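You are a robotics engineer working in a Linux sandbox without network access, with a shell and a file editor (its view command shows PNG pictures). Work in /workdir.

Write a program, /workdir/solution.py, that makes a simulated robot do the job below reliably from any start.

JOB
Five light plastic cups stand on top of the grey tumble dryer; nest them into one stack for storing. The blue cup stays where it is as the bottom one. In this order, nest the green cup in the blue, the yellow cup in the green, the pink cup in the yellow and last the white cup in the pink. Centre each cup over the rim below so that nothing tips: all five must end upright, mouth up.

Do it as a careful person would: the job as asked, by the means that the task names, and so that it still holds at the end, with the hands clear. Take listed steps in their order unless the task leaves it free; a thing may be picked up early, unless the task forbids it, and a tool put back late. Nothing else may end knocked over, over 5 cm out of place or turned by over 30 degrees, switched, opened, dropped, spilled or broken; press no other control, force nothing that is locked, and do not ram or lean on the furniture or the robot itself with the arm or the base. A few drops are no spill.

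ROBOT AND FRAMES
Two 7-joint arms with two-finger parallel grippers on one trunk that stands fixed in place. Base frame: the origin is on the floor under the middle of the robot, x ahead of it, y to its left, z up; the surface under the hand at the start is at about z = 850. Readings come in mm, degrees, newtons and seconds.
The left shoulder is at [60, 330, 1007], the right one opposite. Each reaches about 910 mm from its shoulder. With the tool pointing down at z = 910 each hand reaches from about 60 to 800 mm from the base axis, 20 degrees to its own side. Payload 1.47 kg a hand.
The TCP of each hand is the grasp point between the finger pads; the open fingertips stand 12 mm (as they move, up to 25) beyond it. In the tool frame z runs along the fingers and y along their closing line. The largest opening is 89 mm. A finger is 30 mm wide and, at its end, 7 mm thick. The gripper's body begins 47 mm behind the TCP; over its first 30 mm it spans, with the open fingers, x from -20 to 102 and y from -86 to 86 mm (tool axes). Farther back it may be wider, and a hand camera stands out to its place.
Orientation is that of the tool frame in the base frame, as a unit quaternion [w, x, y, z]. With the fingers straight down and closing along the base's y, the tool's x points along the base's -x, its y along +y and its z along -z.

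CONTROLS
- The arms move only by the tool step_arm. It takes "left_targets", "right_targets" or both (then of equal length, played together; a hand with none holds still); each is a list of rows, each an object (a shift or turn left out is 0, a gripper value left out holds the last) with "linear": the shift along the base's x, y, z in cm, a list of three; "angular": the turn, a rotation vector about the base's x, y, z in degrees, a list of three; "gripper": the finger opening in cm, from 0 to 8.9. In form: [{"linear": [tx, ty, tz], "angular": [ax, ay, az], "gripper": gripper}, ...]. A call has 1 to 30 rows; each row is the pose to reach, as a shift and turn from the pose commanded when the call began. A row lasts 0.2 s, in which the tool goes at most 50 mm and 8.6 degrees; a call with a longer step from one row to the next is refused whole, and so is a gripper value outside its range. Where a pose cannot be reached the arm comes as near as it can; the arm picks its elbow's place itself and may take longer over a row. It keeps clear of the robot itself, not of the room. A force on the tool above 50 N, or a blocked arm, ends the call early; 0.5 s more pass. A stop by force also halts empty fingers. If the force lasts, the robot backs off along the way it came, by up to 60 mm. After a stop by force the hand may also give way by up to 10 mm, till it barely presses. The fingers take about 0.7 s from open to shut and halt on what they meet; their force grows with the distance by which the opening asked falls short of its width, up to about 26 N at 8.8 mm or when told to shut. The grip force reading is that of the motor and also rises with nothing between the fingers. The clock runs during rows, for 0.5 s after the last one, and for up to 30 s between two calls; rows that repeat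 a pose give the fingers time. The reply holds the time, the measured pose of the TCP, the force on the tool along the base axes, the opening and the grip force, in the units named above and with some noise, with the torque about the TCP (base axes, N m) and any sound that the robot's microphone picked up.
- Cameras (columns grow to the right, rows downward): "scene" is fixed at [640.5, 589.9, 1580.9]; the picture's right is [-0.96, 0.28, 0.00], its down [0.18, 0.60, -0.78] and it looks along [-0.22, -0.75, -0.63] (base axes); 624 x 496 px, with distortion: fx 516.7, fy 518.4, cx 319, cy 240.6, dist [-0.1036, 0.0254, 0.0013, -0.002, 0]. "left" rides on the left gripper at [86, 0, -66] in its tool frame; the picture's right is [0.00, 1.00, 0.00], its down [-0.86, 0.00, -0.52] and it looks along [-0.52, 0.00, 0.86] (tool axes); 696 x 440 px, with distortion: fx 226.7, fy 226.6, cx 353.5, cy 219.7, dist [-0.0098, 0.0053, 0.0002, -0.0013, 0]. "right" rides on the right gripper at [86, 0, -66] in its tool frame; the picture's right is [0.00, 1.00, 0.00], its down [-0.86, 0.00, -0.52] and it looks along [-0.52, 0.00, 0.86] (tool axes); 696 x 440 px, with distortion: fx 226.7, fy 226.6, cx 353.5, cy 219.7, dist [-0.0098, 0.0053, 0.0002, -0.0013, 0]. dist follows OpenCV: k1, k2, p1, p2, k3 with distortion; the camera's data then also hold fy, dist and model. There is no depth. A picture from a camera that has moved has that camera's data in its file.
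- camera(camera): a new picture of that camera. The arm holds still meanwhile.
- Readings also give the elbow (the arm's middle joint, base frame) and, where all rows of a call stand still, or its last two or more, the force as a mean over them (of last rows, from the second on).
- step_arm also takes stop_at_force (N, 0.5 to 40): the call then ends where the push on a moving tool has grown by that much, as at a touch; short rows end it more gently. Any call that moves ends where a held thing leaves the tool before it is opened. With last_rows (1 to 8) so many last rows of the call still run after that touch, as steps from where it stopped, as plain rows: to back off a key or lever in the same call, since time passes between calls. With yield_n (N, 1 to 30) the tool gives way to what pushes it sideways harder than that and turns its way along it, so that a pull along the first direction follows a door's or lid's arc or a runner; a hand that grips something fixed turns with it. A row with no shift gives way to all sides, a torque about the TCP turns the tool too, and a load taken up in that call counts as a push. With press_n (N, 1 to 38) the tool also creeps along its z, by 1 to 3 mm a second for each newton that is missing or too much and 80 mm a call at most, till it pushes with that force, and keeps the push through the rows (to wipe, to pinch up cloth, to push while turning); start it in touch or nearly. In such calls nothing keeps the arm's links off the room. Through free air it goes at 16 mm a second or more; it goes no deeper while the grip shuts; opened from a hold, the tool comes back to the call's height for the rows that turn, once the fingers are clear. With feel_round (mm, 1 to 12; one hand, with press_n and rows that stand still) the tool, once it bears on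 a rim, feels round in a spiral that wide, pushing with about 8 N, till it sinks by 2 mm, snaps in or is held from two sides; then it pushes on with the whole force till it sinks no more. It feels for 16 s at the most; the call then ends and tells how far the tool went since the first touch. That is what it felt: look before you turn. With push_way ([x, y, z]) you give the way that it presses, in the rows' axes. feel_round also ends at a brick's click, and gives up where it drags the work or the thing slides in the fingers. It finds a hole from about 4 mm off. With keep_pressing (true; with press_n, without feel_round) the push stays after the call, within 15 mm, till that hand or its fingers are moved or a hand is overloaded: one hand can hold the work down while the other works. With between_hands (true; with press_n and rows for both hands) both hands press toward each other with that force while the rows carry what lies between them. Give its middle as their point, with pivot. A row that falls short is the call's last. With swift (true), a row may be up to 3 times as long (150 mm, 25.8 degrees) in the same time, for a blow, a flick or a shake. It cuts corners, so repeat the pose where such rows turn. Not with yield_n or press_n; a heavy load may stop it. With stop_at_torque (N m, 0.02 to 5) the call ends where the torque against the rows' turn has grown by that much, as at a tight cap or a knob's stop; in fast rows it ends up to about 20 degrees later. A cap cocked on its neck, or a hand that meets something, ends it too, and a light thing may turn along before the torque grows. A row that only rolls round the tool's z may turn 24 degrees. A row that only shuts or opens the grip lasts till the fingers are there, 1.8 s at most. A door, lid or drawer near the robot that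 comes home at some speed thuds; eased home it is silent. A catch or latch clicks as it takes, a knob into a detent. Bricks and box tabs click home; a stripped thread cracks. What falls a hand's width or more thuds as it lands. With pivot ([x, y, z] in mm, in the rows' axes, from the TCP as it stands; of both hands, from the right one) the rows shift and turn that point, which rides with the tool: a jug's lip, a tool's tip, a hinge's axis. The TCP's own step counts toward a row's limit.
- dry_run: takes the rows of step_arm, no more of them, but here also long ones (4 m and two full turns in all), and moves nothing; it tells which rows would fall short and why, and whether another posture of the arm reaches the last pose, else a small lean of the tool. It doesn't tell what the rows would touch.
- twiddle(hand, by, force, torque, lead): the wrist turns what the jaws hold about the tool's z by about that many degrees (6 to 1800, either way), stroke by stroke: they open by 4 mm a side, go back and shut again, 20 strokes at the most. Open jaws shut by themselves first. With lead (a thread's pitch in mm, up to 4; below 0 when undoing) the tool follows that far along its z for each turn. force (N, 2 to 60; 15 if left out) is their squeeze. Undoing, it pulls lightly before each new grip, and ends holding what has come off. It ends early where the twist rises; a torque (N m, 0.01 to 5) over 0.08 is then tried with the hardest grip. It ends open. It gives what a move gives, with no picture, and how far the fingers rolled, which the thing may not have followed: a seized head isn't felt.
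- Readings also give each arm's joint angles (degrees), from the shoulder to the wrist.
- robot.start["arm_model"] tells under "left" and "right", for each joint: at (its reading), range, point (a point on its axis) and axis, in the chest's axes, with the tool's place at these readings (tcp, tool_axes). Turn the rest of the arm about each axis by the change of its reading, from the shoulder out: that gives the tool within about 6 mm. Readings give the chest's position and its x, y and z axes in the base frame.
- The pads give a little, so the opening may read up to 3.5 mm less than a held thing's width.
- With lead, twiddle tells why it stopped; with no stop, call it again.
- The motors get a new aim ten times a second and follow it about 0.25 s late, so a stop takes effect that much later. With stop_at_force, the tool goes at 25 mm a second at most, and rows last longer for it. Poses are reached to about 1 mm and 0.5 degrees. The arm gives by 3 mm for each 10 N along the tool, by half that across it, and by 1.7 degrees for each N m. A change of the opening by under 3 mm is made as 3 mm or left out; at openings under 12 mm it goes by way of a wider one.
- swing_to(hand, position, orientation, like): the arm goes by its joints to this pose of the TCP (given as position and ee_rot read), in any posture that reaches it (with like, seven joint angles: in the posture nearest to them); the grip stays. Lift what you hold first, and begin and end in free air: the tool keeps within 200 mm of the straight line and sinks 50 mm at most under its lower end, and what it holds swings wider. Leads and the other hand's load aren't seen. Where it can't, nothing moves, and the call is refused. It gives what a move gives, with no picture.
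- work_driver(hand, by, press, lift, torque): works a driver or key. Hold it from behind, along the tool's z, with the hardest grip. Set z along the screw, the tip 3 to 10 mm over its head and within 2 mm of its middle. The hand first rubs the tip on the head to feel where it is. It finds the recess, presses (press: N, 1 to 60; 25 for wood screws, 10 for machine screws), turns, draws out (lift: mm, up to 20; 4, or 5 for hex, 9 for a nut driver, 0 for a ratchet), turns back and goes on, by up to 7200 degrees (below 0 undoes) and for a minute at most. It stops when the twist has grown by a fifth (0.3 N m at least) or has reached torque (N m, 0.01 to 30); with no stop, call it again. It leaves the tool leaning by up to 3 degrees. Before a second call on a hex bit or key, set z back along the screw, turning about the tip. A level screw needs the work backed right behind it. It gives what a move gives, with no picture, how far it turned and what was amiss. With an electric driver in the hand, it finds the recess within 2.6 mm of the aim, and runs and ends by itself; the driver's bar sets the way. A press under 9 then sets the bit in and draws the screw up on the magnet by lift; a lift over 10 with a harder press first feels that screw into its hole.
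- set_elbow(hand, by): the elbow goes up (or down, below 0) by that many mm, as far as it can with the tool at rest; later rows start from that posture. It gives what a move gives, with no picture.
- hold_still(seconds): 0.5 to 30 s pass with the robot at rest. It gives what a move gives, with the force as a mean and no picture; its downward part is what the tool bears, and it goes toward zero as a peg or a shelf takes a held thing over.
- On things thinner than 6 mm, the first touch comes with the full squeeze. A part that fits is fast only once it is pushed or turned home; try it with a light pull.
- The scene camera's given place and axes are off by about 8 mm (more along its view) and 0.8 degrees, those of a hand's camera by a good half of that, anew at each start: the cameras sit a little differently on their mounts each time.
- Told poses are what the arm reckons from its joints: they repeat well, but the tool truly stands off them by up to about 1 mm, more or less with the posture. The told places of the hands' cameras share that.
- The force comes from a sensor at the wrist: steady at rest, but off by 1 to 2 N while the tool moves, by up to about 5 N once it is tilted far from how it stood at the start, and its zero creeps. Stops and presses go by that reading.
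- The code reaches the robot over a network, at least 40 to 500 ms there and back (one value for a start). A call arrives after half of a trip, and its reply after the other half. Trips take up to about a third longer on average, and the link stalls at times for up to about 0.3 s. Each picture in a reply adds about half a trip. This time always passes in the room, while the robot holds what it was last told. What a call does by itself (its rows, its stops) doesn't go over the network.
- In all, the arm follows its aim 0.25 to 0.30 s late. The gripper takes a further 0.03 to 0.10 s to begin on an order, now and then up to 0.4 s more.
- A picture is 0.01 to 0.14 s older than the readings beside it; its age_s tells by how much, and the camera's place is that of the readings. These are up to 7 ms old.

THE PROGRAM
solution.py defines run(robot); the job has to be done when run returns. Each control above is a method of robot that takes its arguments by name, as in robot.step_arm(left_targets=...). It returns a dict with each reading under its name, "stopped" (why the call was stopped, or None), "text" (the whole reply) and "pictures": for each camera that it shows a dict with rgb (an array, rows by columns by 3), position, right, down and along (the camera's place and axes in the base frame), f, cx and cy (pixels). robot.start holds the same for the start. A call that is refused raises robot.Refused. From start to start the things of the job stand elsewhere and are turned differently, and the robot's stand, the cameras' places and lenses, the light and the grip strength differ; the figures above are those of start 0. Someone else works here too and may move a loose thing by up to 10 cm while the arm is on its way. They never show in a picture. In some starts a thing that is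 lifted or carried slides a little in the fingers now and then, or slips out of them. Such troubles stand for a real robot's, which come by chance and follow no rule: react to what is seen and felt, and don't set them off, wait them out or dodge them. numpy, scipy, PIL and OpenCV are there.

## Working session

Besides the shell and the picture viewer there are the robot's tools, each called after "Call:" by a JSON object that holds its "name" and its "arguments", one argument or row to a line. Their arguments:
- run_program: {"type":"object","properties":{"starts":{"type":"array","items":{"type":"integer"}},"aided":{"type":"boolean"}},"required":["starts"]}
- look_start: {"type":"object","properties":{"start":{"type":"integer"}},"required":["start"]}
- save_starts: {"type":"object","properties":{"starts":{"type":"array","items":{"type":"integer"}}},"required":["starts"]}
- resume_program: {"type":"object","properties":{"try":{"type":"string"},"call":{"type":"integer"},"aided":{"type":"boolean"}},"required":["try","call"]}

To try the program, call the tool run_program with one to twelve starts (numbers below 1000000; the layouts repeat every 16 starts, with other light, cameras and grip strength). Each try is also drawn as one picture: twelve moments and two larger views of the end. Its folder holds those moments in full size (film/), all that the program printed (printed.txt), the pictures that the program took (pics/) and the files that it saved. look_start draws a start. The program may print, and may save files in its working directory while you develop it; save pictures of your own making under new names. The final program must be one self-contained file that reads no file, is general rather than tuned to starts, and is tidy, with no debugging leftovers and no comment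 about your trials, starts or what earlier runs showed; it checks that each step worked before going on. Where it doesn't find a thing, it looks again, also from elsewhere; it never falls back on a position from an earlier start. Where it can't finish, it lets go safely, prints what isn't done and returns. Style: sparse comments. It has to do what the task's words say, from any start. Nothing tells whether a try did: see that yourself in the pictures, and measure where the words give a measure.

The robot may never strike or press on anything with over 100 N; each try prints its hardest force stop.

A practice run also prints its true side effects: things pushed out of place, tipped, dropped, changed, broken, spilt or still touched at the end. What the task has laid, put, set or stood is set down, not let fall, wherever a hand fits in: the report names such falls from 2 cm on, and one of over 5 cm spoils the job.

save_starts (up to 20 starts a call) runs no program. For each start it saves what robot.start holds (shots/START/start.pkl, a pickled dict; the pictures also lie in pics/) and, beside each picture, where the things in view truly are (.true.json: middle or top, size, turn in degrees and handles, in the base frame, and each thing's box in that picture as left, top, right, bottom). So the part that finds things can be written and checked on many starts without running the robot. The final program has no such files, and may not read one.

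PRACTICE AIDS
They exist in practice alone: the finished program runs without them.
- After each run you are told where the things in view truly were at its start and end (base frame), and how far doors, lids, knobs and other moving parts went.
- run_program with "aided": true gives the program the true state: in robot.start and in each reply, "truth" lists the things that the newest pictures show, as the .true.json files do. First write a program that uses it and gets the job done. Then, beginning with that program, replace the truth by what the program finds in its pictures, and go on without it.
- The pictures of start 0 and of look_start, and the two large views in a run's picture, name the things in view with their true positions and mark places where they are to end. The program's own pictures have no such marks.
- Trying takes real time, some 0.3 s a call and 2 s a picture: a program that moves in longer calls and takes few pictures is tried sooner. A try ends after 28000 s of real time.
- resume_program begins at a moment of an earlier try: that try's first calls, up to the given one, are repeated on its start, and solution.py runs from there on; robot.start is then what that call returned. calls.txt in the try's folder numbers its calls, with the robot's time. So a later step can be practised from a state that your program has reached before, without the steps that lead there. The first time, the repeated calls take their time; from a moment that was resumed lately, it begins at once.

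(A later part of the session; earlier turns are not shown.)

```bash
cd /workdir && cat dev/p2.py
```

```text
# ---------------------------------------------------------------- arms

def mirrored(balls):
    return [[x, side * y, z, r] for x, y, z, r in balls for side in ((1, -1) if y else (1,))]


# Balls (x, y, z, radius) that cover the open hand, in the tool frame.
FINGER_BALLS = mirrored([[8, 49, 7, 9], [-8, 49, 7, 9], [8, 51, -10, 10], [-8, 51, -10, 10], [0, 53, -28, 17],
                         [0, 66, -47, 14], [0, 76, -65, 12], [0, 62, -76, 12]])
PALM_BALLS = mirrored([[3, 32, -68, 27], [3, 0, -68, 27], [0, 20, -105, 37], [0, 15, -138, 39], [0, 0, -170, 44],
                       [-44, 0, -92, 20], [-44, 0, -110, 20]])
CAMERA_BALLS = [[95, 0, -81, 22], [62, 0, -103, 13]]
HAND_BALLS = np.array(FINGER_BALLS + PALM_BALLS + CAMERA_BALLS, float)
LINK_RADII = np.array([58, 58, 56, 54, 52, 54, 50, 50, 48, 48, 46, 44, 42, 42, 44, 46, 45, 43, 43], float)
RADII = np.r_[LINK_RADII, HAND_BALLS[:, 3]]
LOAD_HEIGHTS, LOAD_RADII = np.array([[24.0], [62.0]]), np.array([39.0, 45.0])
RANDOM = np.random.default_rng(0)


def tool_axes(pose):
    """A pose is x, y, z, azimuth, tilt, roll. Untilted, the fingers point down, the camera toward the azimuth."""
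    angles = pose.reshape(-1, 6)[:, [3, 5, 4]] * [1, 1, -1]
    axes = Rotation.from_euler("ZXY", angles, degrees=True).as_matrix() * [1, -1, -1]
    return axes.reshape(pose.shape[:-1] + (3, 3))


def pose_of(position, axes, near):
    azimuth, roll, tilt = Rotation.from_matrix(axes * [1, -1, -1]).as_euler("ZXY", degrees=True) * [1, 1, -1]
    return np.r_[position, near + (azimuth - near + 180) % 360 - 180, tilt, roll]


def shifted(pose, up=0.0, back=0.0):
    """Moved within the plane that parts the fingers."""
    forward, closing = heading(pose[..., 3]), tool_axes(pose)[..., 1]
    pose = pose.copy()
    pose[..., :3] += np.asarray(up)[..., None] * np.cross(closing, forward) - np.asarray(back)[..., None] * forward
    return pose


def steps_between(start, goal, mm, degrees):
    way = goal - start
    return np.maximum(np.linalg.norm(way[..., :3], axis=-1) / mm, np.linalg.norm(way[..., 3:], axis=-1) / degrees)


class Arm:
    """Kinematics of one arm, for many postures at once (radians)."""

    def __init__(self, model, reading):
        chest, origin = np.array(reading["chest axes"], float), np.array(reading["chest position"], float)
        self.points = np.array(model["point"]) @ chest + origin
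        self.axes = unit(np.array(model["axis"]) @ chest)
        self.tcp = np.array(model["tcp"]) @ chest + origin
        self.tool = Rotation.from_matrix((np.array(model["tool_axes"]) @ chest).T).as_matrix()
        self.zero = np.radians(model["at"])
        self.low, self.high = np.radians(model["range"]).T
        self.shoulder = self.points[0]
        self.span = np.linalg.norm(self.points[[3, 4]] - self.points[[0, 3]], axis=1).sum() - 3
        self.outward = np.sign(self.shoulder[1])

    def frames(self, q):
        turns = turn((q - self.zero)[..., None] * self.axes)
        rotation, shift = np.tile(np.eye(3), (len(q), 1, 1)), np.zeros((len(q), 3))
        points, axes = np.empty((len(q), 7, 3)), np.empty((len(q), 7, 3))
        for i in range(7):
            points[:, i], axes[:, i] = rotation @ self.points[i] + shift, rotation @ self.axes[i]
            rotation = rotation @ turns[:, i]
            shift = points[:, i] - rotation @ self.points[i]
        return points, axes, rotation @ self.tcp + shift, rotation @ self.tool

    @staticmethod
    def columns(frames):
        points, axes, tcp, _ = frames
        return np.concatenate([np.cross(axes, tcp[:, None] - points), 300 * axes], -1)

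    def reach(self, q, position, rotation):
        """The least joint motion to nearby poses, as the controller makes it, and what is left of the way."""
        for last in (False, False, True):
            frames = self.frames(q)
            error = np.hstack([position - frames[2], 300 * turn_between(frames[3], rotation)])
            if last:
                return q, frames, np.linalg.norm(error, axis=1)
            columns = self.columns(frames)
            gram = np.swapaxes(columns, 1, 2) @ columns + 25 * np.eye(6)
            change = (columns @ np.linalg.solve(gram, error[..., None]))[..., 0]
            q = q + change / np.maximum(1, np.abs(change).max(1, keepdims=True) / 0.4)

    def swivel(self, q, amount):
        """Postures that leave the tool in place and swing the elbow inward, by that much joint travel."""
        frames = points, axes, tcp, tool = self.frames(q)
        idle = np.linalg.svd(self.columns(frames))[0][..., 6]
        elbow = np.sum(idle[:, :3, None] * np.cross(axes[:, :3], points[:, 3:4] - points[:, :3]), axis=1)
        inward = self.outward * np.cross(points[:, 4] - points[:, 0], points[:, 3] - points[:, 0])
        return self.reach(q + idle * (np.sign(dot(elbow, inward)) * amount)[:, None], tcp, tool)[0]

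    def balls(self, frames):
        points, axes, tcp, tool = frames
        shoulder, upper, elbow, wrist, flange = (points[:, i] for i in (0, 2, 3, 4, 6))
        up = unit(upper - shoulder)
        fore = axes[:, 4] * np.sign(dot(axes[:, 4], wrist - elbow))[:, None]
        knee = wrist - fore * dot(wrist - elbow, fore)[:, None]
        back = -tool[:, :, 2]
        heel = flange + back * dot(wrist - flange, back)[:, None]
        a2, a4, a6 = (self.outward * axes[:, i] for i in (1, 3, 5))
        links = [shoulder, shoulder - 95 * a2, shoulder - 85 * a2 + 95 * up, shoulder + 160 * up, shoulder + 230 * up,
                 elbow, elbow + 72 * a4, elbow + 75 * a4 + 50 * fore, (elbow + knee) / 2 + 42 * a4 + 65 * fore,
                 knee + 85 * fore, knee + 135 * fore, knee + 185 * fore, wrist - 110 * fore + 32 * a6,
                 wrist - 55 * fore + 60 * a6, wrist + 62 * a6, wrist, heel, (heel + flange) / 2,
                 (wrist + heel) / 2 - 15 * back]
        hand = tcp[:, None] + HAND_BALLS[:, :3] @ np.swapaxes(tool, 1, 2)
        return np.concatenate([np.stack(links, 1), hand], 1)


class Rehearsal:
    """Plays many variants of a motion on the arm's model. `risk` prices the nearness of obstacles and
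    limits, `effort` the joint travel, and `margin` is the smallest gap met."""

    WANTED = np.array([45, 30, 32, 70, 30, 25, 25, 30])

    def __init__(self, hand, other, room, count):
        self.arm, self.room, self.other = hand.arm, room, other.balls
        self.q, self.pose = np.tile(hand.q, (count, 1)), np.tile(hand.pose, (count, 1))
        self.risk, self.effort, self.margin = np.zeros(count), np.zeros(count), np.full(count, np.inf)
        self.path = []

    @property
    def cost(self):
        return self.risk + 0.4 * self.effort

    def gaps(self, q, frames, miss, cups, load):
        points, _, tcp, tool = frames
        balls, radii = self.arm.balls(frames), RADII
        if load is not None:
            balls = np.concatenate([balls, tcp[:, None] + load @ np.swapaxes(tool, 1, 2)], 1)
            radii = np.r_[radii, LOAD_RADII]
        moving, moving_radii = balls[:, 3:], radii[3:]
        to_cups = np.min([cup.distance(moving) for cup in cups] + [np.full(moving.shape[:2], 500)], axis=0)
        to_other = (cdist(moving.reshape(-1, 3), self.other) - RADII).min(1).reshape(len(q), -1)
        to_self = np.linalg.norm(balls[:, len(LINK_RADII):, None] - balls[:, None, [0, 3, 5]], axis=-1).min(2) - 56
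        leeway = np.where(moving_radii < 18, 2.0, 1.0)  # the fingers may pass nearer than the bulky parts
        return np.stack([(self.room.distance(balls) - radii).min(1),
                         ((moving[..., 2] - TOP_Z - moving_radii) * leeway).min(1),
                         ((to_cups - moving_radii) * leeway).min(1),
                         (to_other - moving_radii).min(1),
                         (to_self - radii[len(LINK_RADII):]).min(1),
                         self.arm.span - np.linalg.norm(points[:, 4] - points[:, 0], axis=1),
                         np.degrees(np.minimum(q - self.arm.low, self.arm.high - q)).min(1),
                         40 - 10 * miss], 1)

    def record(self, postures, cups, load=None):
        gaps = np.array([self.gaps(q, frames, miss, cups, load) for q, frames, miss in postures])
        lack = (np.maximum(self.WANTED - gaps, 0) / 10) ** 2
        self.risk += np.sum(lack.max(0) + lack.mean(0), axis=1) + 10 * np.maximum(-gaps.min((0, 2)), 0)
        self.margin = np.minimum(self.margin, gaps.min((0, 2)))
        self.last = np.minimum(getattr(self, 'last', 999), gaps.min(0))  # dbg
        for q, _, _ in postures:
            self.effort += np.linalg.norm(q - self.q, axis=1)
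            self.q = q

    def exposure(self, start, end):
        """A cup is best carried no higher than it must be, and well within the top's edges."""
        way = np.linspace(start, end, 5)
        height = np.maximum(way[..., 2] - TOP_Z - GRIP_HEIGHT - LIFT, 0) / 100
        brink = np.maximum(140 - self.room.inside(way), 0) / 100
        return np.linalg.norm(end - start, axis=1) / 100 * np.mean(0.8 * height + brink ** 2 * (0.5 + height), axis=0)

    def swivel(self, amount, cups):
        q, postures, count = self.q, [], 1 + int(np.abs(amount).max() / 0.25)
        for _ in range(count):
            q = self.arm.swivel(q, amount / count)
            postures.append((q, self.arm.frames(q), np.zeros(len(q))))
        self.record(postures, cups)

    def go(self, goal, cups, load=None):
        goal = goal + np.zeros_like(self.pose)
        q, postures, count = self.q, [], 1 + int(steps_between(self.pose, goal, 45, 12).max())
        for share in np.arange(1, count + 1) / count:
            pose = self.pose + share * (goal - self.pose)
            postures.append(self.arm.reach(q, pose[:, :3], tool_axes(pose)))
            q = postures[-1][0]
        self.record(postures, cups, load)
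        if load is not None:
            self.risk += self.exposure(self.pose[:, :3], goal[:, :3])
        self.pose = goal
        self.path.append(goal)

    def go_round(self, goal, share, shift, cups, load=None):
        """To the goal by way of a point that share along the line and shifted from it."""
        via = self.pose + share * (goal - self.pose)
        via[:, :shift.shape[1]] += shift
        if load is None:
            via[:, 2] = np.maximum(self.pose[:, 2], goal[..., 2]) + shift[:, 2]
        else:
            via[:, 2] = self.pose[:, 2] + np.abs(shift[:, 2])
        self.effort += np.linalg.norm(shift, axis=1) / 150
        self.go(via, cups, load)
        self.go(goal, cups, load)


def search(play, mean, spread, count=90, rounds=5):
    """Cross-entropy search for the numbers whose rehearsal costs least. Returns them with that rehearsal."""
    best = mean = np.array(mean, float)
    spread = np.array(spread, float)
    for _ in range(rounds):
        trials = mean + spread * RANDOM.normal(size=(count, len(mean)))
        trials[0], trials[1] = best, mean
        rehearsal = play(trials)
        elite = trials[np.argsort(rehearsal.cost)[:count // 8]]
        best, mean, spread = elite[0], elite.mean(0), 0.3 * spread + 0.7 * elite.std(0)
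    return best, play(best[None])
```

```bash
cd /workdir && cat dev/p3.py; cat dev/dbg.py; cat dev/build.sh
```

```text
# ---------------------------------------------------------------- moving

PARK = np.array([400.0, 270.0, 1290.0, -25.0, 58.0, 0.0])
HANDY = np.array([480.0, 0.0, TOP_Z])  # both hands reach this place with ease
WIDE_OPEN, SQUEEZE = 89.0, 3.5
SINK = CUP_HEIGHT - NEST_STEP
LYING = 90 - np.degrees(TAPER)


class Setback(Exception):
    """A step did not work."""


class Failure(Exception):
    """The job cannot be finished."""


class Hand:
    """One hand: its commanded pose, its readings and the cup that it holds."""

    def __init__(self, robot, name):
        self.robot, self.name, self.cup, self.opening = robot, name, None, WIDE_OPEN
        self.arm = Arm(robot.start["arm_model"][name], robot.start)
        self.read(robot.start)
        azimuth = self.arm.outward * np.degrees(self.q[6]) + bearing(self.position - self.arm.shoulder)
        self.pose = pose_of(self.position, self.axes, azimuth)
        self.parked = False

    def read(self, reply):
        self.position = np.array(reply[self.name + "_position"], float)
        self.axes = Rotation.from_quat(np.roll(reply[self.name + "_ee_rot"], -1)).as_matrix()
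        self.q = np.radians(reply[self.name + "_joint angles"])
        self.width = reply[self.name + "_grip_width"]
        self.balls = self.arm.balls(self.arm.frames(self.q[None]))[0]
        if self.cup:
            self.cup.foot, self.cup.axis = self.position + self.axes @ self.cup_foot, self.axes @ self.cup_axis

    def hold(self, cup):
        self.cup, cup.state = cup, "held"
        self.cup_foot, self.cup_axis = (cup.foot - self.position) @ self.axes, cup.axis @ self.axes

    def follow(self, reply, pose):
        self.read(reply)
        measured = pose_of(self.position, self.axes, pose[3])
        self.pose = measured if reply["stopped"] or steps_between(pose, measured, 3, 1.5) > 1 else pose.copy()
        log("resync", measured - pose) if np.any(self.pose != pose) else None
        self.parked = False
        return reply["stopped"]

    def play(self, poses, opening=None, **options):
        turns = np.degrees(turn_between(tool_axes(self.pose), tool_axes(poses)))
        rows = [{"linear": ((pose - self.pose)[:3] / 10).tolist(), "angular": angular.tolist()}
                for pose, angular in zip(poses, turns)]
        if opening is not None:
            rows = [dict(row, gripper=opening / 10) for row in rows]
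        return self.follow(self.robot.step_arm(**{self.name + "_targets": rows}, **options), poses[-1])

    def move(self, *goals):
        for goal in goals:
            for _ in range(5):
                steps = steps_between(self.pose, goal, 20 if self.cup else 28, 5)
                if steps < 0.005:
                    break
                share = np.linspace(0, 1, int(min(steps, 27)) + 4)[1:, None]
                stopped = self.play(self.pose + share ** 2 * (3 - 2 * share) * min(1, 27 / steps) * (goal - self.pose))
                if stopped:
                    raise Setback(f"the {self.name} hand was stopped: {stopped}")
            else:
                raise Setback(f"the {self.name} hand fell short of its goal")

    def feel(self, goal, force, pitch):
        """Creeps to the goal. Returns why it was stopped, if it was."""
        count = min(30, 1 + int(steps_between(self.pose, goal, pitch, 1)))
        return self.play(np.linspace(self.pose, goal, count + 1)[1:], stop_at_force=force)

    def grip(self, opening):
        self.opening = opening
        self.play(np.tile(self.pose, (4, 1)), opening)

    def swivel(self, amount):
        hops = int(np.ceil(abs(amount) / 0.25))
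        for _ in range(hops):
            like = np.degrees(self.arm.swivel(self.q[None], np.array([amount / hops]))[0])
            orientation = np.roll(Rotation.from_matrix(tool_axes(self.pose)).as_quat(), 1)
            reply = self.robot.swing_to(hand=self.name, position=self.pose[:3].tolist(),
                                        orientation=orientation.tolist(), like=like.tolist())
            log("swing", np.array(reply[self.name + "_joint angles"]) - like, reply[self.name + "_position"] - self.pose[:3])
            if self.follow(reply, self.pose):
                raise Setback(f"the {self.name} elbow was stopped: {reply['stopped']}")

    @property
    def gripping(self):
        return self.opening + 0.8 < self.width < 2 * RIM_RADIUS + 5

    def bringing(self, target, lean=0.0):
        return carrying(self.cup_foot, self.cup_axis, self.pose[3], target, lean)


def grasping(cup, angles, height, shallow):
    """The poses with these angles that put the pads on the cup, as near that height as the palm allows."""
    pose = np.concatenate([np.zeros_like(angles), angles], -1)
    fingers = tool_axes(pose)[..., 2]
    slope = fingers @ cup.axis
    depth = (42 - RIM_RADIUS * np.sqrt(1 - np.minimum(slope ** 2, 1))) / np.maximum(np.abs(slope), 0.01)
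    height = np.where(slope > 0, np.minimum(height, depth), np.maximum(height, CUP_HEIGHT - depth))
    pose[..., :3] = cup.at(np.clip(height, 10, CUP_HEIGHT - 6)[..., None]) - 6 * shallow * fingers
    return pose


def carrying(cup_foot, cup_axis, azimuth, target, lean=0.0):
    """The poses at these azimuths that bring a held cup's foot to the target, its mouth leaning forward so far."""
    pose = np.zeros(np.shape(azimuth) + (6,))
    pose[..., 3] = azimuth
    pose[..., 4] = np.degrees(np.arctan2(cup_axis[..., 0], -cup_axis[..., 2])) - lean
    pose[..., 5] = -np.degrees(np.arcsin(cup_axis[..., 1]))
    pose[..., :3] = target - (tool_axes(pose) @ cup_foot[..., None])[..., 0]
    return pose


def withdrawal(pose):
    return shifted(pose, LIFT), shifted(pose, LIFT + 20, 0.5 * pose[..., 4])


def worthwhile(swivel):
    return np.where(np.abs(swivel) < 0.15, 0.0, swivel)


# ---------------------------------------------------------------- the job

class Job:
    def __init__(self, robot):
        self.robot = robot
        self.hands = [Hand(robot, name) for name in HANDS]
        self.mounts = {name: np.zeros(6) for name in HANDS + ("scene",)}
        self.cups = {}
        self.height, self.attempts, self.trim = 1, 0, np.zeros(3)
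        self.room, self.home, self.surveyed = None, HANDY, False

    @property
    def stack(self):
        return [self.cups[colour] for colour in ORDER[:self.height] if colour in self.cups]

    def all_but(self, *colours):
        return [cup for cup in self.cups.values() if cup.colour not in colours]

    # ---- looking

    def view(self, name, picture):
        balls, radii = np.vstack([hand.balls for hand in self.hands]), np.tile(RADII, 2)
        apart = np.linalg.norm(balls - picture["position"], axis=1) > radii + 8
        return View(name, picture, self.mounts[name], balls[apart], radii[apart])

    def look(self, *names):
        return [self.view(name, self.robot.camera(camera=name)["pictures"][name]) for name in names or self.mounts]

    def find(self, views, colour):
        """Searches the whole top for a cup, at the stack's height if it is the stack's uppermost."""
        places = self.room.places(5)
        if self.height > 1 and colour == ORDER[self.height - 1]:
            others = self.all_but(*ORDER[:self.height])
            found = guesses(views, colour, places + (self.cups[colour].foot[2] - TOP_Z) * UP, others)
            cup, share = best_of(views, [Cup(colour, guess.foot, UP, "nested") for guess in found], others)
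        else:
            others = self.all_but(colour)
            found = guesses(views, colour, places, others)
            found += [Cup(colour, other.at(NEST_STEP), UP, "unsure") for other in others
                      if self.surveyed and other.lean < 8 and other not in self.stack[:-1] and other.state != "held"]
            cup, share = best_of(views, found, others)
            if share < 0.8 and self.surveyed:
                found += guesses(views, colour, self.room.places(8), others, fallen=True, margin=5, count=6)
                cup, share = best_of(views, found, others)
        log("find", colour, round(share, 2), cup and (cup.foot, cup.state, cup.axis))
        if share > 0.55:
            self.cups[colour] = cup
        return share > 0.55

    def follow_slip(self, views, cup):
        others, trial = self.all_but(cup.colour), Cup(cup.colour, cup.foot, cup.axis, "unsure")
        fit(views, [trial], others, (24, 14, 8, 4, 2))
        tipped = len(views) > 1 and np.degrees(np.linalg.norm(trial.axis - cup.axis)) > 2
        if tipped or np.linalg.norm(trial.rim - cup.rim) > 3:
            best, _ = best_of(views, [cup.copy(), trial], others)
            log("slip?", trial.rim - cup.rim, np.degrees(trial.axis - cup.axis), best is trial)
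            if best is trial:
                cup.foot, cup.axis = trial.foot, trial.axis

    def observe(self, views):
        """Brings all cups up to date. Returns the colours that these pictures do not bear out."""
        held = [hand for hand in self.hands if hand.cup]
        for hand in held:
            self.follow_slip(views, hand.cup)
        colours, cups = ORDER[self.height - 1:], self.all_but()
        before = {cup.colour: cup.copy() for cup in cups
                  if cup.colour in colours and agreement(views, cup, cups) is not None}
        fit(views, [self.cups[colour] for colour in before], self.all_but(*before))
        missing = set()
        for colour in colours:
            cup = self.cups.get(colour)
            if cup and colour not in before:
                missing.add(colour)
            elif not cup or (agreement(views, cup, self.all_but()) or 0) < 0.45:
                log("low share", colour, cup and agreement(views, cup, self.all_but()))
                if cup:
                    cup.foot, cup.axis = before[colour].foot, before[colour].axis
                if (cup and cup.state == "held") or not self.find(views, colour):
                    missing.add(colour)
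        for cup in self.stack[:-1]:
            cup.foot[:2] = self.stack[-1].foot[:2]
        for hand in held:
            hand.hold(hand.cup)
        report(self, views, missing)
        return missing

    def lookout(self, hand, place):
        pose = np.r_[place[:2], TOP_Z + 190 + NEST_STEP * self.height, bearing(place - hand.arm.shoulder), 35.0, 0.0]
        return shifted(pose, back=max(130.0, np.linalg.norm(pose[:3] - hand.arm.shoulder) - 560))

    def survey(self):
        """Finds the cups and the room, and from several viewpoints how each camera really sits."""
        views = [self.view(name, picture) for name, picture in self.robot.start["pictures"].items()]
        places = grid((250, -520), (1050, 520), 8).reshape(-1, 3)
        for _ in range(3):
            cups = [cup for colour in HUE for cup in guesses(views, colour, places, margin=10, count=1)]
            fit(views, cups, windows=(14, 10, 7, 5, 3, 2), calibrate=True)
            cups = [cup for cup in cups if (agreement(views, cup, cups) or 0) > 0.4]
            if len(cups) > 1:
                break
            for hand in self.hands:
                hand.move(shifted(hand.pose, up=40))
            views = self.look()
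        else:
            raise Setback("the cups are not in sight")
        self.room, self.cups = Room(views, cups), {cup.colour: cup for cup in cups}
        for colour in ORDER:
            if colour not in self.cups:
                self.find(views, colour)
        self.park()
        views += self.look()
        middle = np.mean([cup.foot for cup in cups], axis=0)
        for hand in self.hands:
            self.travel(hand, self.lookout(hand, middle))
            views += self.look(hand.name)
            self.park()
        fit(views, self.all_but(), windows=(10, 7, 5, 3, 2, 2), calibrate=True)
        report(self, views, ())
        self.room, self.surveyed = Room(views, self.all_but()), True

    def count_stack(self):
        """Takes the next cup into the stack if it is seen to sit there, upright and well down."""
        below, cup = self.stack[-1], self.cups[ORDER[self.height]]
        off = cup.foot - below.at(NEST_STEP)
        log("count", cup.colour, off, round(cup.lean, 1)) if np.linalg.norm(off) < 60 else None
        if np.linalg.norm(off[:2]) > 7 or abs(off[2]) > 8 or cup.lean > 6:
            return False
        self.cups[cup.colour] = Cup(cup.colour, cup.waist - GRIP_HEIGHT * UP, UP, "nested")
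        self.height += 1
        return True

    def take_stock(self):
        """With the hands clear, makes sure of the stack and of the next cup, looking from elsewhere if need be."""
        self.park()
        views = parked = self.look()
        ways = self.room.ways
        places = [self.room.centre + 130 * way for way in np.vstack([np.zeros(3), ways + np.roll(ways, 1, 0)])]
        while self.height < len(ORDER):
            missing = self.observe(views) & set(ORDER[self.height - 1:self.height + 1])
            if not missing:
                if not self.count_stack():
                    return
            elif places:
                place = places.pop(0)
                hand = min(self.hands, key=lambda hand: np.linalg.norm(place - hand.arm.shoulder))
                self.travel(hand, self.lookout(hand, place))
                views = parked + self.look(hand.name)
                self.park()
            elif self.height > 1 and ORDER[self.height - 1] in missing:
                self.height -= 1
                del self.cups[ORDER[self.height]]
            else:
                raise Failure(f"the {min(missing)} cup is not to be found")

    # ---- planning

    def rehearse(self, hand, count):
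        return Rehearsal(hand, self.hands[hand is self.hands[0]], self.room, count)

    def travel(self, hand, goal):
        """Takes an empty hand to a free pose near the goal."""
        def play(numbers):
            rehearsal = self.rehearse(hand, len(numbers))
            rehearsal.swivel(worthwhile(numbers[:, 0]), self.all_but())
            rehearsal.go_round(goal + numbers[:, 1:7], 0.4, numbers[:, 7:], self.all_but())
            rehearsal.risk += np.sum((numbers[:, 1:7] / [50, 50, 50, 20, 12, 1]) ** 2, axis=1)
            return rehearsal

        spread = np.array([0.3, 25, 25, 25, 8, 5, 0, 50, 50, 40, 20, 12])
        numbers, rehearsal = search(play, np.zeros(12), spread, 60, 4)
        if rehearsal.margin[0] < 15:
            numbers, rehearsal = search(play, numbers, 1.5 * spread, 120, 6)
        log("travel", hand.name, numbers, rehearsal.risk, rehearsal.last[0].round(), rehearsal.effort)
        if rehearsal.margin[0] < 0:
            raise Setback(f"the {hand.name} hand has no free way")
        hand.swivel(worthwhile(numbers[0]))
        hand.move(*[pose[0] for pose in rehearsal.path])
        log("q err", np.degrees(hand.q - rehearsal.q[0]))

    def park(self):
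        for hand in self.hands:
            if not hand.parked:
                self.travel(hand, PARK * [1, hand.arm.outward, 1, hand.arm.outward, 1, 1])
                hand.parked = True

    def crowding(self, colour, places):
        """How much the room falls short that a cup needs there to be set down and taken up again."""
< truncated lines 317-361 >
...lf, cup, aim, numbers):
        """Hover, poise and grasp poses. The numbers are azimuth, tilt, roll and the height on the cup."""
        grasp = grasping(cup, numbers[..., :3], numbers[..., 3], aim == "lay")
        poise = 32 + max(cup.foot[2], cup.rim[2], TOP_Z + 2 * RIM_RADIUS) - grasp[..., 2]
        return shifted(grasp, poise + 55, 0.5 * grasp[..., 4]), shifted(grasp, poise), grasp

    def plan_with(self, hand, cup, aim, azimuth):
        """Searches the elbow's swing, the bend of the way in and the grasp, then the delivery along with them."""
        others, lying, loose = self.all_but(cup.colour), cup.state == "lying", aim != "nest"
        tilts = (-45, 80) if lying else (30, 65) if cup.lean > 90 else (0, 72)
        if lying and aim == "stand":
            tilts = (-45, -14) if heading(azimuth) @ cup.axis > 0 else (38, 65)

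        def play(numbers, whole=True):
            numbers[:, 5:8] = np.clip(numbers[:, 5:8], [tilts[0], -35, 10], [tilts[1], 35, CUP_HEIGHT])
            hover, poise, grasp = self.approach(cup, aim, numbers[:, 4:8])
            rehearsal = self.rehearse(hand, len(numbers))
            rehearsal.swivel(worthwhile(numbers[:, 0]), self.all_but())
            rehearsal.go_round(hover, 0.6, numbers[:, 1:4], self.all_but())
            for pose in (poise, grasp, shifted(grasp, LIFT)):
                rehearsal.go(pose, others)
            askew = np.abs(numbers[:, 4] - azimuth) * lying
            rehearsal.risk += 0.02 * np.abs(numbers[:, 5]) + (numbers[:, 6] / 10) ** 2 + (askew / 3) ** 2
            if whole:
                axes = tool_axes(grasp)
                cup_foot = ((cup.foot - grasp[:, None, :3]) @ axes)[:, 0]
                self.deliver(rehearsal, cup.colour, cup_foot, cup.axis @ axes, aim, numbers[:, 8:])
            return rehearsal

        target = self.free_place(cup.colour, hand) if loose else self.stack[-1].foot
        to_cup, to_target = cup.foot - hand.arm.shoulder, target - hand.arm.shoulder
        far = max(np.linalg.norm(to_cup[:2]), np.linalg.norm(to_target[:2]) + 25 * self.height)
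        tilt = np.clip(np.clip((far - 560) / 4.5, 15, 62), *tilts)
        numbers = np.r_[0, 0, 0, 0, azimuth, tilt, 0, GRIP_HEIGHT, bearing(to_target), 0, 0, 0, target[:2]]
        picking = np.r_[0.45, 40, 40, 40, 18 * (not lying), 12 + 8 * lying, 12 * lying, 35 * (aim == "lay"), np.zeros(6)]
        delivering = np.r_[np.zeros(8), 20 + 15 * loose, 60, 60, 70, [35 * loose] * 2]
        numbers, rehearsal = search(lambda trials: play(trials, False), numbers, picking, 80, 6)
        if rehearsal.margin[0] > -10:
            numbers, rehearsal = search(play, numbers, (0.2 if loose else 0.6) * picking + delivering, 90, 6)
            if rehearsal.margin[0] < 15:
                numbers, rehearsal = search(play, numbers, 0.6 * picking + delivering, 150, 8)
        log("plan", cup.colour, hand.name, aim, numbers, rehearsal.risk, rehearsal.last[0].round(), rehearsal.effort)
        return numbers, rehearsal

    def plan(self, cup, aims):
        """The first of the aims that a hand reaches with room to spare, with the best hand and numbers for it."""
        plans = []
        for aim in aims:
            for hand in self.hands:
                to_cup = cup.foot - hand.arm.shoulder
                turns = (bearing(cup.axis) - bearing(to_cup) + np.array([180, 0])) % 360 - 180
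                for azimuth in bearing(to_cup) + (turns if cup.state == "lying" else np.zeros(1)):
                    if np.linalg.norm((cup.at(44) - hand.arm.shoulder)[:2]) < 930:
                        plans.append((aim, hand, *self.plan_with(hand, cup, aim, azimuth)))
            plans = sorted((plan for plan in plans if plan[3].margin[0] > 0), key=lambda plan: plan[3].cost[0])
            if plans and (aim == "nest" or plans[0][3].risk[0] < 12):
                break
        if not plans:
            raise Setback(f"neither hand has a free way with the {cup.colour} cup")
        return plans[0]

    # ---- handling

    def pick(self, colour, aims):
        planned = self.cups[colour].copy()
        aim, hand, numbers, rehearsal = self.plan(planned, aims)
        hand.swivel(worthwhile(numbers[0]))
        hand.move(*[pose[0] for pose in rehearsal.path[:2]])
        for cameras in ((hand.name, "scene"), (hand.name,)):
            missing, cup = self.observe(self.look(*cameras)), self.cups[colour]
            if colour in missing or np.linalg.norm([cup.foot - planned.foot, cup.rim - planned.rim], axis=1).max() > 15:
                raise Setback(f"the {colour} cup has moved")
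            veer = np.degrees(np.cross(planned.axis, cup.axis)[2])
            _, poise, grasp = self.approach(cup, aim, numbers[4:8] + [veer, 0, 0, 0])
            rehearsal = self.rehearse(hand, 1)
            for pose in (poise, grasp):
                rehearsal.go(pose, self.all_but(colour))
            if rehearsal.margin[0] < -3:
                raise Setback(f"the way to the {colour} cup is no longer free")
            hand.move(poise)
        if hand.feel(grasp, 4, 5):
            raise Setback(f"the fingers met something on the way down to the {colour} cup")
        hand.grip(2 * wall_radius(min(dot(grasp[:3] - cup.foot, cup.axis) + 17, CUP_HEIGHT)) - SQUEEZE)
        log("gripped", hand.width, round(hand.opening, 1))
        if not hand.gripping:
            raise Setback(f"the {colour} cup is not between the fingers")
        closing = hand.axes[:, 1]
        cup.foot += dot(hand.position - cup.foot, closing) * closing
        hand.hold(cup)
        hand.move(shifted(grasp, LIFT))
        self.check_hold(hand, self.look())
        return hand, aim, numbers[8:]

    def check_hold(self, hand, views):
        missing = self.observe(views)
        if hand.cup.colour in missing or not hand.gripping:
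            raise Setback(f"the {hand.cup.colour} cup is no longer seen or felt in the fingers")
        return missing

    def check_grip(self, hand):
        height = -dot(hand.cup_foot, hand.cup_axis)
        if not 58 < height < CUP_HEIGHT + 3 or np.linalg.norm(np.cross(hand.cup_foot, hand.cup_axis)) > 15:
            raise Setback(f"the {hand.cup.colour} cup has slid too far in the fingers")

    def carry(self, hand, aim, numbers):
        def play(trials):
            rehearsal = self.rehearse(hand, len(trials))
            self.deliver(rehearsal, hand.cup.colour, hand.cup_foot, hand.cup_axis, aim, trials)
            return rehearsal

        rehearsal = play(numbers[None])
        if rehearsal.margin[0] < 15 or aim != "nest":
            numbers, rehearsal = search(play, numbers, np.r_[20, 60, 60, 70, [60 * (aim != "nest")] * 2], 90, 6)
        log("carry", aim, numbers, rehearsal.risk, rehearsal.last[0].round())
        if rehearsal.margin[0] < -3:
            raise Setback(f"there is no free way with the {hand.cup.colour} cup")
        hand.move(*[pose[0] for pose in rehearsal.path[:2]])
        return numbers

    def over_stack(self, hand, height):
        return hand.bringing(self.stack[-1].rim + self.trim + height * UP)

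    def centre(self, hand):
        """Brings the held cup just over the rim below. Returns whether the pictures show it centred there."""
        hand.move(self.over_stack(hand, 25))
        for _ in range(4):
            hand.move(self.over_stack(hand, 10))
            self.check_hold(hand, self.look())
            self.check_grip(hand)
            off = np.linalg.norm((hand.cup.foot - self.stack[-1].rim - self.trim)[:2])
            log("off", hand.cup.foot - self.stack[-1].rim, round(hand.cup.lean, 1))
            if off > 15 or (off < 1.5 and hand.cup.lean < 1.5):
                break
        return off < 2.5

    def lower(self, hand):
        """Eases the held cup in. Returns False if it bears on the rim; once inside it is never drawn back."""
        hand.move(self.over_stack(hand, 10))
        for force in (3, 4, 6):
            stopped = hand.feel(self.over_stack(hand, -SINK - 3), force, 2.5)
            depth = (self.stack[-1].rim - hand.cup.foot)[2]
            log("depth", round(depth, 1), bool(stopped))
            if not hand.gripping:
                raise Setback(f"the {hand.cup.colour} cup has left the fingers")
            if not 12 < depth < SINK - 7:
                break
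            self.observe(self.look())
        return depth > 12

    def nest(self, hand, numbers):
        self.trim = np.zeros(3)
        for _ in range(5):
            self.check_grip(hand)
            planned = self.stack[-1].foot.copy()
            numbers = self.carry(hand, "nest", numbers) * [1, 0, 0, 0, 1, 1]
            if self.stack[-1].colour in self.check_hold(hand, self.look()):
                raise Setback("the stack is out of sight")
            if np.linalg.norm(self.stack[-1].foot - planned) > 15:
                continue
            centred = self.centre(hand)
            if centred and self.lower(hand):
                hand.cup.state = "unsure"
                return self.release(hand)
            hand.move(shifted(hand.pose, 35))
            if centred:
                # A touch on the rim tips the cup in the fingers toward the free side.
                self.check_hold(hand, self.look())
                self.trim = 1.5 * unit(hand.cup.axis * [1, 1, 0])
        raise Setback(f"the {hand.cup.colour} cup would not go in")

    def set_down(self, hand, aim, numbers):
        numbers = self.carry(hand, aim, numbers)
        self.observe(self.look())
        target, lean = self.goal(aim, hand.cup_axis, numbers)
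        seat = hand.bringing(target, lean)
        hand.move(shifted(seat, LIFT), shifted(seat, 20))
        hand.feel(shifted(seat, -10), 3, 2.5)
        log("set down", hand.cup.foot - target)
        axis = unit(heading(seat[3]) * np.sign(lean) + TAPER * UP)
        self.cups[hand.cup.colour] = Cup(hand.cup.colour, target, axis, "lying" if lean else "standing")
        self.release(hand)

    def release(self, hand):
        hand.cup = None
        hand.grip(WIDE_OPEN)
        hand.move(*withdrawal(hand.pose))

    def free_hands(self):
        for hand in self.hands:
            if hand.cup and hand.gripping:
                aim = "stand" if hand.cup_axis[2] < -0.1 else "lay"
                self.set_down(hand, aim, np.r_[hand.pose[3], 0, 0, 0, self.free_place(hand.cup.colour, hand)[:2]])
            elif hand.cup:
                del self.cups[hand.cup.colour]
                self.release(hand)
            elif hand.opening < WIDE_OPEN or min(cup.distance(hand.position) for cup in self.all_but()) < 20:
                self.release(hand)

    def step(self):
        """Takes stock, then nests the next cup, or first rights it or brings it into better reach."""
        self.free_hands()
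        self.take_stock()
        if self.height == len(ORDER):
            return
        cup = self.stack[0] if self.stack[0].lean > 30 else self.cups[ORDER[self.height]]
        if self.stack[0].lean < 30:
            self.home = self.stack[0].foot.copy()
        aims = ("nest", "stand") if cup.lean < 30 else ("stand", "lay") if cup.lean < 150 else ("lay",)
        hand, aim, numbers = self.pick(cup.colour, aims)
        if aim == "nest":
            self.nest(hand, numbers)
        else:
            self.set_down(hand, aim, numbers)

    def work(self):
        self.survey()
        record = self.height
        while self.height < len(ORDER):
            if self.attempts == 12:
                raise Failure("too many attempts failed")
            try:
                self.step()
            except (Setback, self.robot.Refused) as reason:
                log("SETBACK", reason)
                print(f"Trying again: {reason}.")
            self.attempts = 0 if self.height > record else self.attempts + 1
            record = max(record, self.height)


def run(robot):
    job = Job(robot)
    try:
        job.work()
        print("The five cups are nested.")
    except (Failure, Setback, robot.Refused) as reason:
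        print(f"Not done, {reason}. Not nested: {', '.join(ORDER[job.height:])}.")
        with suppress(Setback, robot.Refused):
            job.free_hands()
            job.park()


import pickle, copy
np.set_printoptions(precision=1, suppress=True, linewidth=200)
DBG = {"truth": None, "t": 0, "n": 0, "call": 0}


def log(*a):
    line = " ".join(str(x) for x in (f"[{DBG['call']} {DBG['t']:.0f}s]",) + a)
    with open("log.txt", "a") as f:
        f.write(" ".join(line.split()) + "\n")


def report(job, views, missing):
    DBG["n"] += 1
    truth = [t for t in (DBG["truth"] or []) if t["name"] == "rinsing cup"]
    out = []
    for cup in job.all_but():
        share = agreement(views, cup, job.all_but())
        text = f"{cup.colour[0]}:{'-' if share is None else round(share, 2)}"
        if truth:
            t = min(truth, key=lambda t: np.linalg.norm(np.array(t["centre"]) - cup.at(44)))
            d = cup.at(44) - np.array(t["centre"])
            text += f"({d[0]:.1f},{d[1]:.1f},{d[2]:.1f})" if np.linalg.norm(d) < 45 else "(?)"
            if cup.state != "standing":
                text += f"L{cup.lean:.1f}/{t.get('tilt')}"
        out.append(text)
    log("obs", DBG["n"], "".join(v.name[0] for v in views), *out, list(missing) or "")
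    pickle.dump(dict(views=[(v.name, v.picture, v.mount.copy(), v.balls, v.radii, v.drift.copy()) for v in views],
                     cups=[copy.deepcopy(c.__dict__) for c in job.all_but()], truth=truth, room=job.room.__dict__),
                open(f"obs{DBG['n']:02d}.pkl", "wb"))


class Spy:
    def __init__(self, robot):
        self.robot, self.start, self.Refused = robot, robot.start, robot.Refused
        DBG["truth"] = robot.start.get("truth")

    def __getattr__(self, name):
        def call(**k):
            DBG["call"] += 1
            try:
                r = getattr(self.robot, name)(**k)
            except self.robot.Refused as e:
                log("REFUSED", name, e)
                raise
            if r.get("truth"):
                DBG["truth"] = r["truth"]
            DBG["t"] = r.get("t", DBG["t"])
            if r.get("stopped"):
                log("STOP", r["stopped"][:90], "at", r.get("left_position"), r.get("right_position"), "grip before", DBG.get("grip"))
            if "left_grasp_force" in r:
                DBG["grip"] = (r["left_grasp_force"], r["right_grasp_force"])
            for word in ("thud", "click", "sound", "short"):
                if word in r.get("text", "") and name != "camera":
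                    log("TEXT", word)
                    break
            return r
        return call


_run = run


def run(robot):
    _run(Spy(robot))
#!/bin/bash
cd /workdir
if [ "$1" = final ]; then
  cat dev/p1.py dev/p2.py dev/p3.py | grep -v -E '^\s*(log|report)\(|# dbg$' > solution.py
else
  cat dev/p1.py dev/p2.py dev/p3.py dev/dbg.py > solution.py
fi
python3 -m py_compile solution.py && rm -rf __pycache__ && wc -l solution.py
```

```bash
cd /workdir && sed -n 312,365p dev/p3.py; cat dev/sum.sh; cat dev/t_plan.py
```

```text
                self.travel(hand, PARK * [1, hand.arm.outward, 1, hand.arm.outward, 1, 1])
                hand.parked = True

    def crowding(self, colour, places):
        """How much the room falls short that a cup needs there to be set down and taken up again."""
        gaps = [other.distance(places + 40 * UP) - 15 for other in self.all_but(colour)] + [self.room.inside(places)]
        return np.maximum(100 - np.array(gaps), 0)

    def free_place(self, colour, hand):
        if colour == ORDER[0]:
            return self.home
        places = self.room.places(15)
        reach = np.linalg.norm((places - hand.arm.shoulder)[:, :2], axis=1)
        return places[np.argmin(np.sum(self.crowding(colour, places) ** 2, axis=0) + (reach - 480) ** 2 / 9
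                                + np.sum((places - HANDY) ** 2, axis=1) / 36)]

    def goal(self, aim, cup_axis, numbers):
        """Where the foot is to go, and the lean there, to nest a cup or to stand or lay it on the top."""
        if aim == "nest":
            return self.stack[-1].at(NEST_STEP), 0.0
        place = TOP_Z * UP + numbers[..., 4:6] @ np.eye(3)[:2]
        return (place, 0.0) if aim == "stand" else (place + wall_radius(0) * UP, LYING * np.sign(cup_axis[..., 0]))

    def deliver(self, rehearsal, colour, cup_foot, cup_axis, aim, numbers):
        """Rehearses a lifted cup's way to a pose with a view of its goal, then down and away.
        The numbers are the final azimuth, the shift of the way's bend and a place on the top."""
        others = self.all_but(colour)
        target, lean = self.goal(aim, cup_axis, numbers)
        seat = carrying(cup_foot, cup_axis, numbers[:, 0], target, lean)
        near = shifted(seat, SINK + 40, 50 + 1.2 * np.abs(seat[:, 4])) if aim == "nest" else shifted(seat, LIFT + 20)
        load = cup_foot[..., None, :] + LOAD_HEIGHTS * cup_axis[..., None, :]
        rehearsal.go_round(near, 0.6, numbers[:, 1:4], others, load)
        for pose in (shifted(seat, LIFT), seat, withdrawal(seat)[1]):
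            rehearsal.go(pose, others)
        if aim == "nest":
            return
        middle = target + 44 * (tool_axes(seat) @ cup_axis[..., None])[..., 0]
        crowding = self.crowding(colour, middle * [1, 1, 0] + TOP_Z * UP)
        rehearsal.risk += np.sum((crowding / 12) ** 2, axis=0)
        rehearsal.margin = np.minimum(rehearsal.margin, 60 - crowding.max(0))
        if aim == "stand":
            home, slack = (self.home, 5) if colour == ORDER[0] else (HANDY, 120)
            rehearsal.risk += np.sum(((target - home) / slack) ** 2, axis=1)
            return
        regrasp = np.column_stack([target + (middle - target) * GRIP_HEIGHT / 44, seat[:, 3:]])
        regrasp[:, 4] = np.where(lean > 0, -26, 56)
        for pose in (shifted(regrasp, 100), regrasp, shifted(regrasp, LIFT)):
            rehearsal.go(pose, others)

    def approach(self, cup, aim, numbers):
        """Hover, poise and grasp poses. The numbers are azimuth, tilt, roll and the height on the cup."""
        grasp = grasping(cup, numbers[..., :3], numbers[..., 3], aim == "lay")
        poise = 32 + max(cup.foot[2], cup.rim[2], TOP_Z + 2 * RIM_RADIUS) - grasp[..., 2]
        return shifted(grasp, poise + 55, 0.5 * grasp[..., 4]), shifted(grasp, poise), grasp
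#!/bin/bash
for d in /workdir/runs/$(printf %03d $1)_start${2:-*}; do echo "== $(basename $d)"; grep -E "SETBACK|slip|find|low share|depth|REFUSED|TEXT|gripped|STOP" $d/log.txt | grep -v "changed by as much" | cut -c1-200 | tr '\n' ';' | sed 's/;/; /g'; echo; done
import sys,time; sys.path.insert(0,'/workdir/dev')
from common import *
exec(open('/workdir/dev/p1.py').read()+open('/workdir/dev/p2.py').read()+open('/workdir/dev/p3.py').read())
np.set_printoptions(precision=1,suppress=True,linewidth=200)
V=False
def log(*a):
    if V and a[0] in('plan','carry'): print(' '.join(' '.join(map(str,a)).split()))
rooms=pickle.load(open('/workdir/dev/rooms.pkl','rb'))
class Mock:
    class Refused(Exception): pass
    def __init__(s,r):
        s.start=r; s.arm={h:Arm(r['arm_model'][h],r) for h in HANDS}; s.q={h:np.radians([r[h+'_joint angles']]) for h in HANDS}
        s.cmd={h:[x[0] for x in s.arm[h].frames(s.q[h])[2:]] for h in HANDS}; s.job=None; s.worst=np.full(8,1e3)
    def reply(s):
        r={'stopped':None}
        for h in HANDS:
            f=s.arm[h].frames(s.q[h]); r[h+'_position']=f[2][0]; r[h+'_ee_rot']=np.roll(Rotation.from_matrix(f[3][0]).as_quat(),1); r[h+'_joint angles']=np.degrees(s.q[h][0]); r[h+'_grip_width']=73.
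        return r
    def step_arm(s,**k):
        for h in HANDS:
            if h+'_targets' in k:
                p,R=s.cmd[h]; rows=k[h+'_targets']; assert len(rows)<=30
                last=(p,R)
                for row in rows:
                    c=[p+10*np.array(row['linear']),turn(np.radians(row['angular']))@R]
                    assert np.linalg.norm(c[0]-last[0])<50 and np.degrees(np.linalg.norm(turn_between(last[1],c[1])))<8.6
                    last=c
                    s.q[h]=s.arm[h].reach(s.q[h],c[0][None],c[1][None])[0]
                s.cmd[h]=c
        return s.reply()
    def swing_to(s,hand,position,orientation,like):
        s.q[hand]=np.radians([like]); return s.reply()
def simulate(job,c,aims):
    cup=job.cups[c]
    aim,hand,numbers,reh=job.plan(cup,aims)
    hover,poise,grasp=job.approach(cup,aim,numbers[4:8])
    hand.swivel(worthwhile(numbers[0])); hand.move(reh.path[0][0],hover,poise,grasp); hand.hold(cup); hand.move(shifted(grasp,LIFT))
    n=job.carry(hand,aim,numbers[8:])
    target,lean=job.goal(aim,hand.cup_axis,n); seat=hand.bringing(target,lean)
    hand.move(shifted(seat,LIFT),seat)
    cup.state={'nest':'nested','stand':'standing','lay':'lying'}[aim]
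    job.release(hand); job.park()
    return f'{aim}/{hand.name[0]} t{numbers[5]:.0f} r{numbers[6]:.0f} h{numbers[7]:.0f} z{abs(n[3]):.0f} m{reh.margin[0]:.0f} risk{reh.risk[0]:.0f} |'
def setup(s):
    r,t=load(s%16)
    m=Mock(r); job=Job(m); job.room=Room.__new__(Room); job.room.__dict__=rooms[s%16]
    job.cups={c:Cup(c,t[c]*[1,1,0]+[0,0,850]) for c in ORDER}
    job.park()
    return job
def aims_for(cup): return ("nest", "stand") if cup.lean < 30 else ("stand", "lay") if cup.lean < 150 else ("lay",)
if __name__=='__main__':
  args=sys.argv[1:]
  if args[0]=='v': V=True; args=args[1:]
  mode=args[0]
  for s in map(int,args[1:]):
    t0=time.time(); rng=np.random.default_rng(s); job=setup(s); out=[]
    try:
      if mode=='job':
        if s>=16:
            c=ORDER[rng.integers(5)]
            while True:
                p=job.cups[c].foot+heading(rng.uniform(0,360))*rng.uniform(50,100)
                if job.room.inside(p)>40 and min(np.linalg.norm(o.foot-p) for o in job.all_but(c))>85: break
            job.cups[c].foot=p; out+=['moved',c,p]
        for c in ORDER[1:]:
            for k in range(3):
                out.append(simulate(job,c,aims_for(job.cups[c])))
                if job.cups[c].state=='nested': break
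            job.height+=1
      else:
        k=3 if mode=='case' else rng.integers(1,5); c=ORDER[k]
        for i in range(1,k): job.cups[ORDER[i]]=Cup(ORDER[i],job.cups['blue'].at(NEST_STEP*i),UP,'nested')
        job.height=k
        while True:
            p=job.cups[c].foot+rng.uniform(0,.4)*(job.cups['blue'].foot-job.cups[c].foot)+heading(rng.uniform(0,360))*rng.uniform(20,110); h=rng.uniform(0,360)
            if mode=='case': p=np.array([866,-348,850.]); h=-8
            ax=unit(heading(h)+TAPER*UP); cup=Cup(c,p+33.2*UP-44*ax,ax,'lying')
            if mode=='inv': cup=Cup(c,p+88*UP,-UP)
            if job.room.inside(p)>40 and min(o.distance(cup.at(np.array([[20],[68]]))).min() for o in job.all_but(c))>40: break
        job.cups[c]=cup; out+=[c,p[:2].round(),round(h)]
        for k in range(4):
            out.append(simulate(job,c,aims_for(job.cups[c])))
            if job.cups[c].state=='nested': break
    except Setback as e: out.append('SETBACK '+str(e))
    print(s,*out,round(time.time()-t0),flush=True)
```

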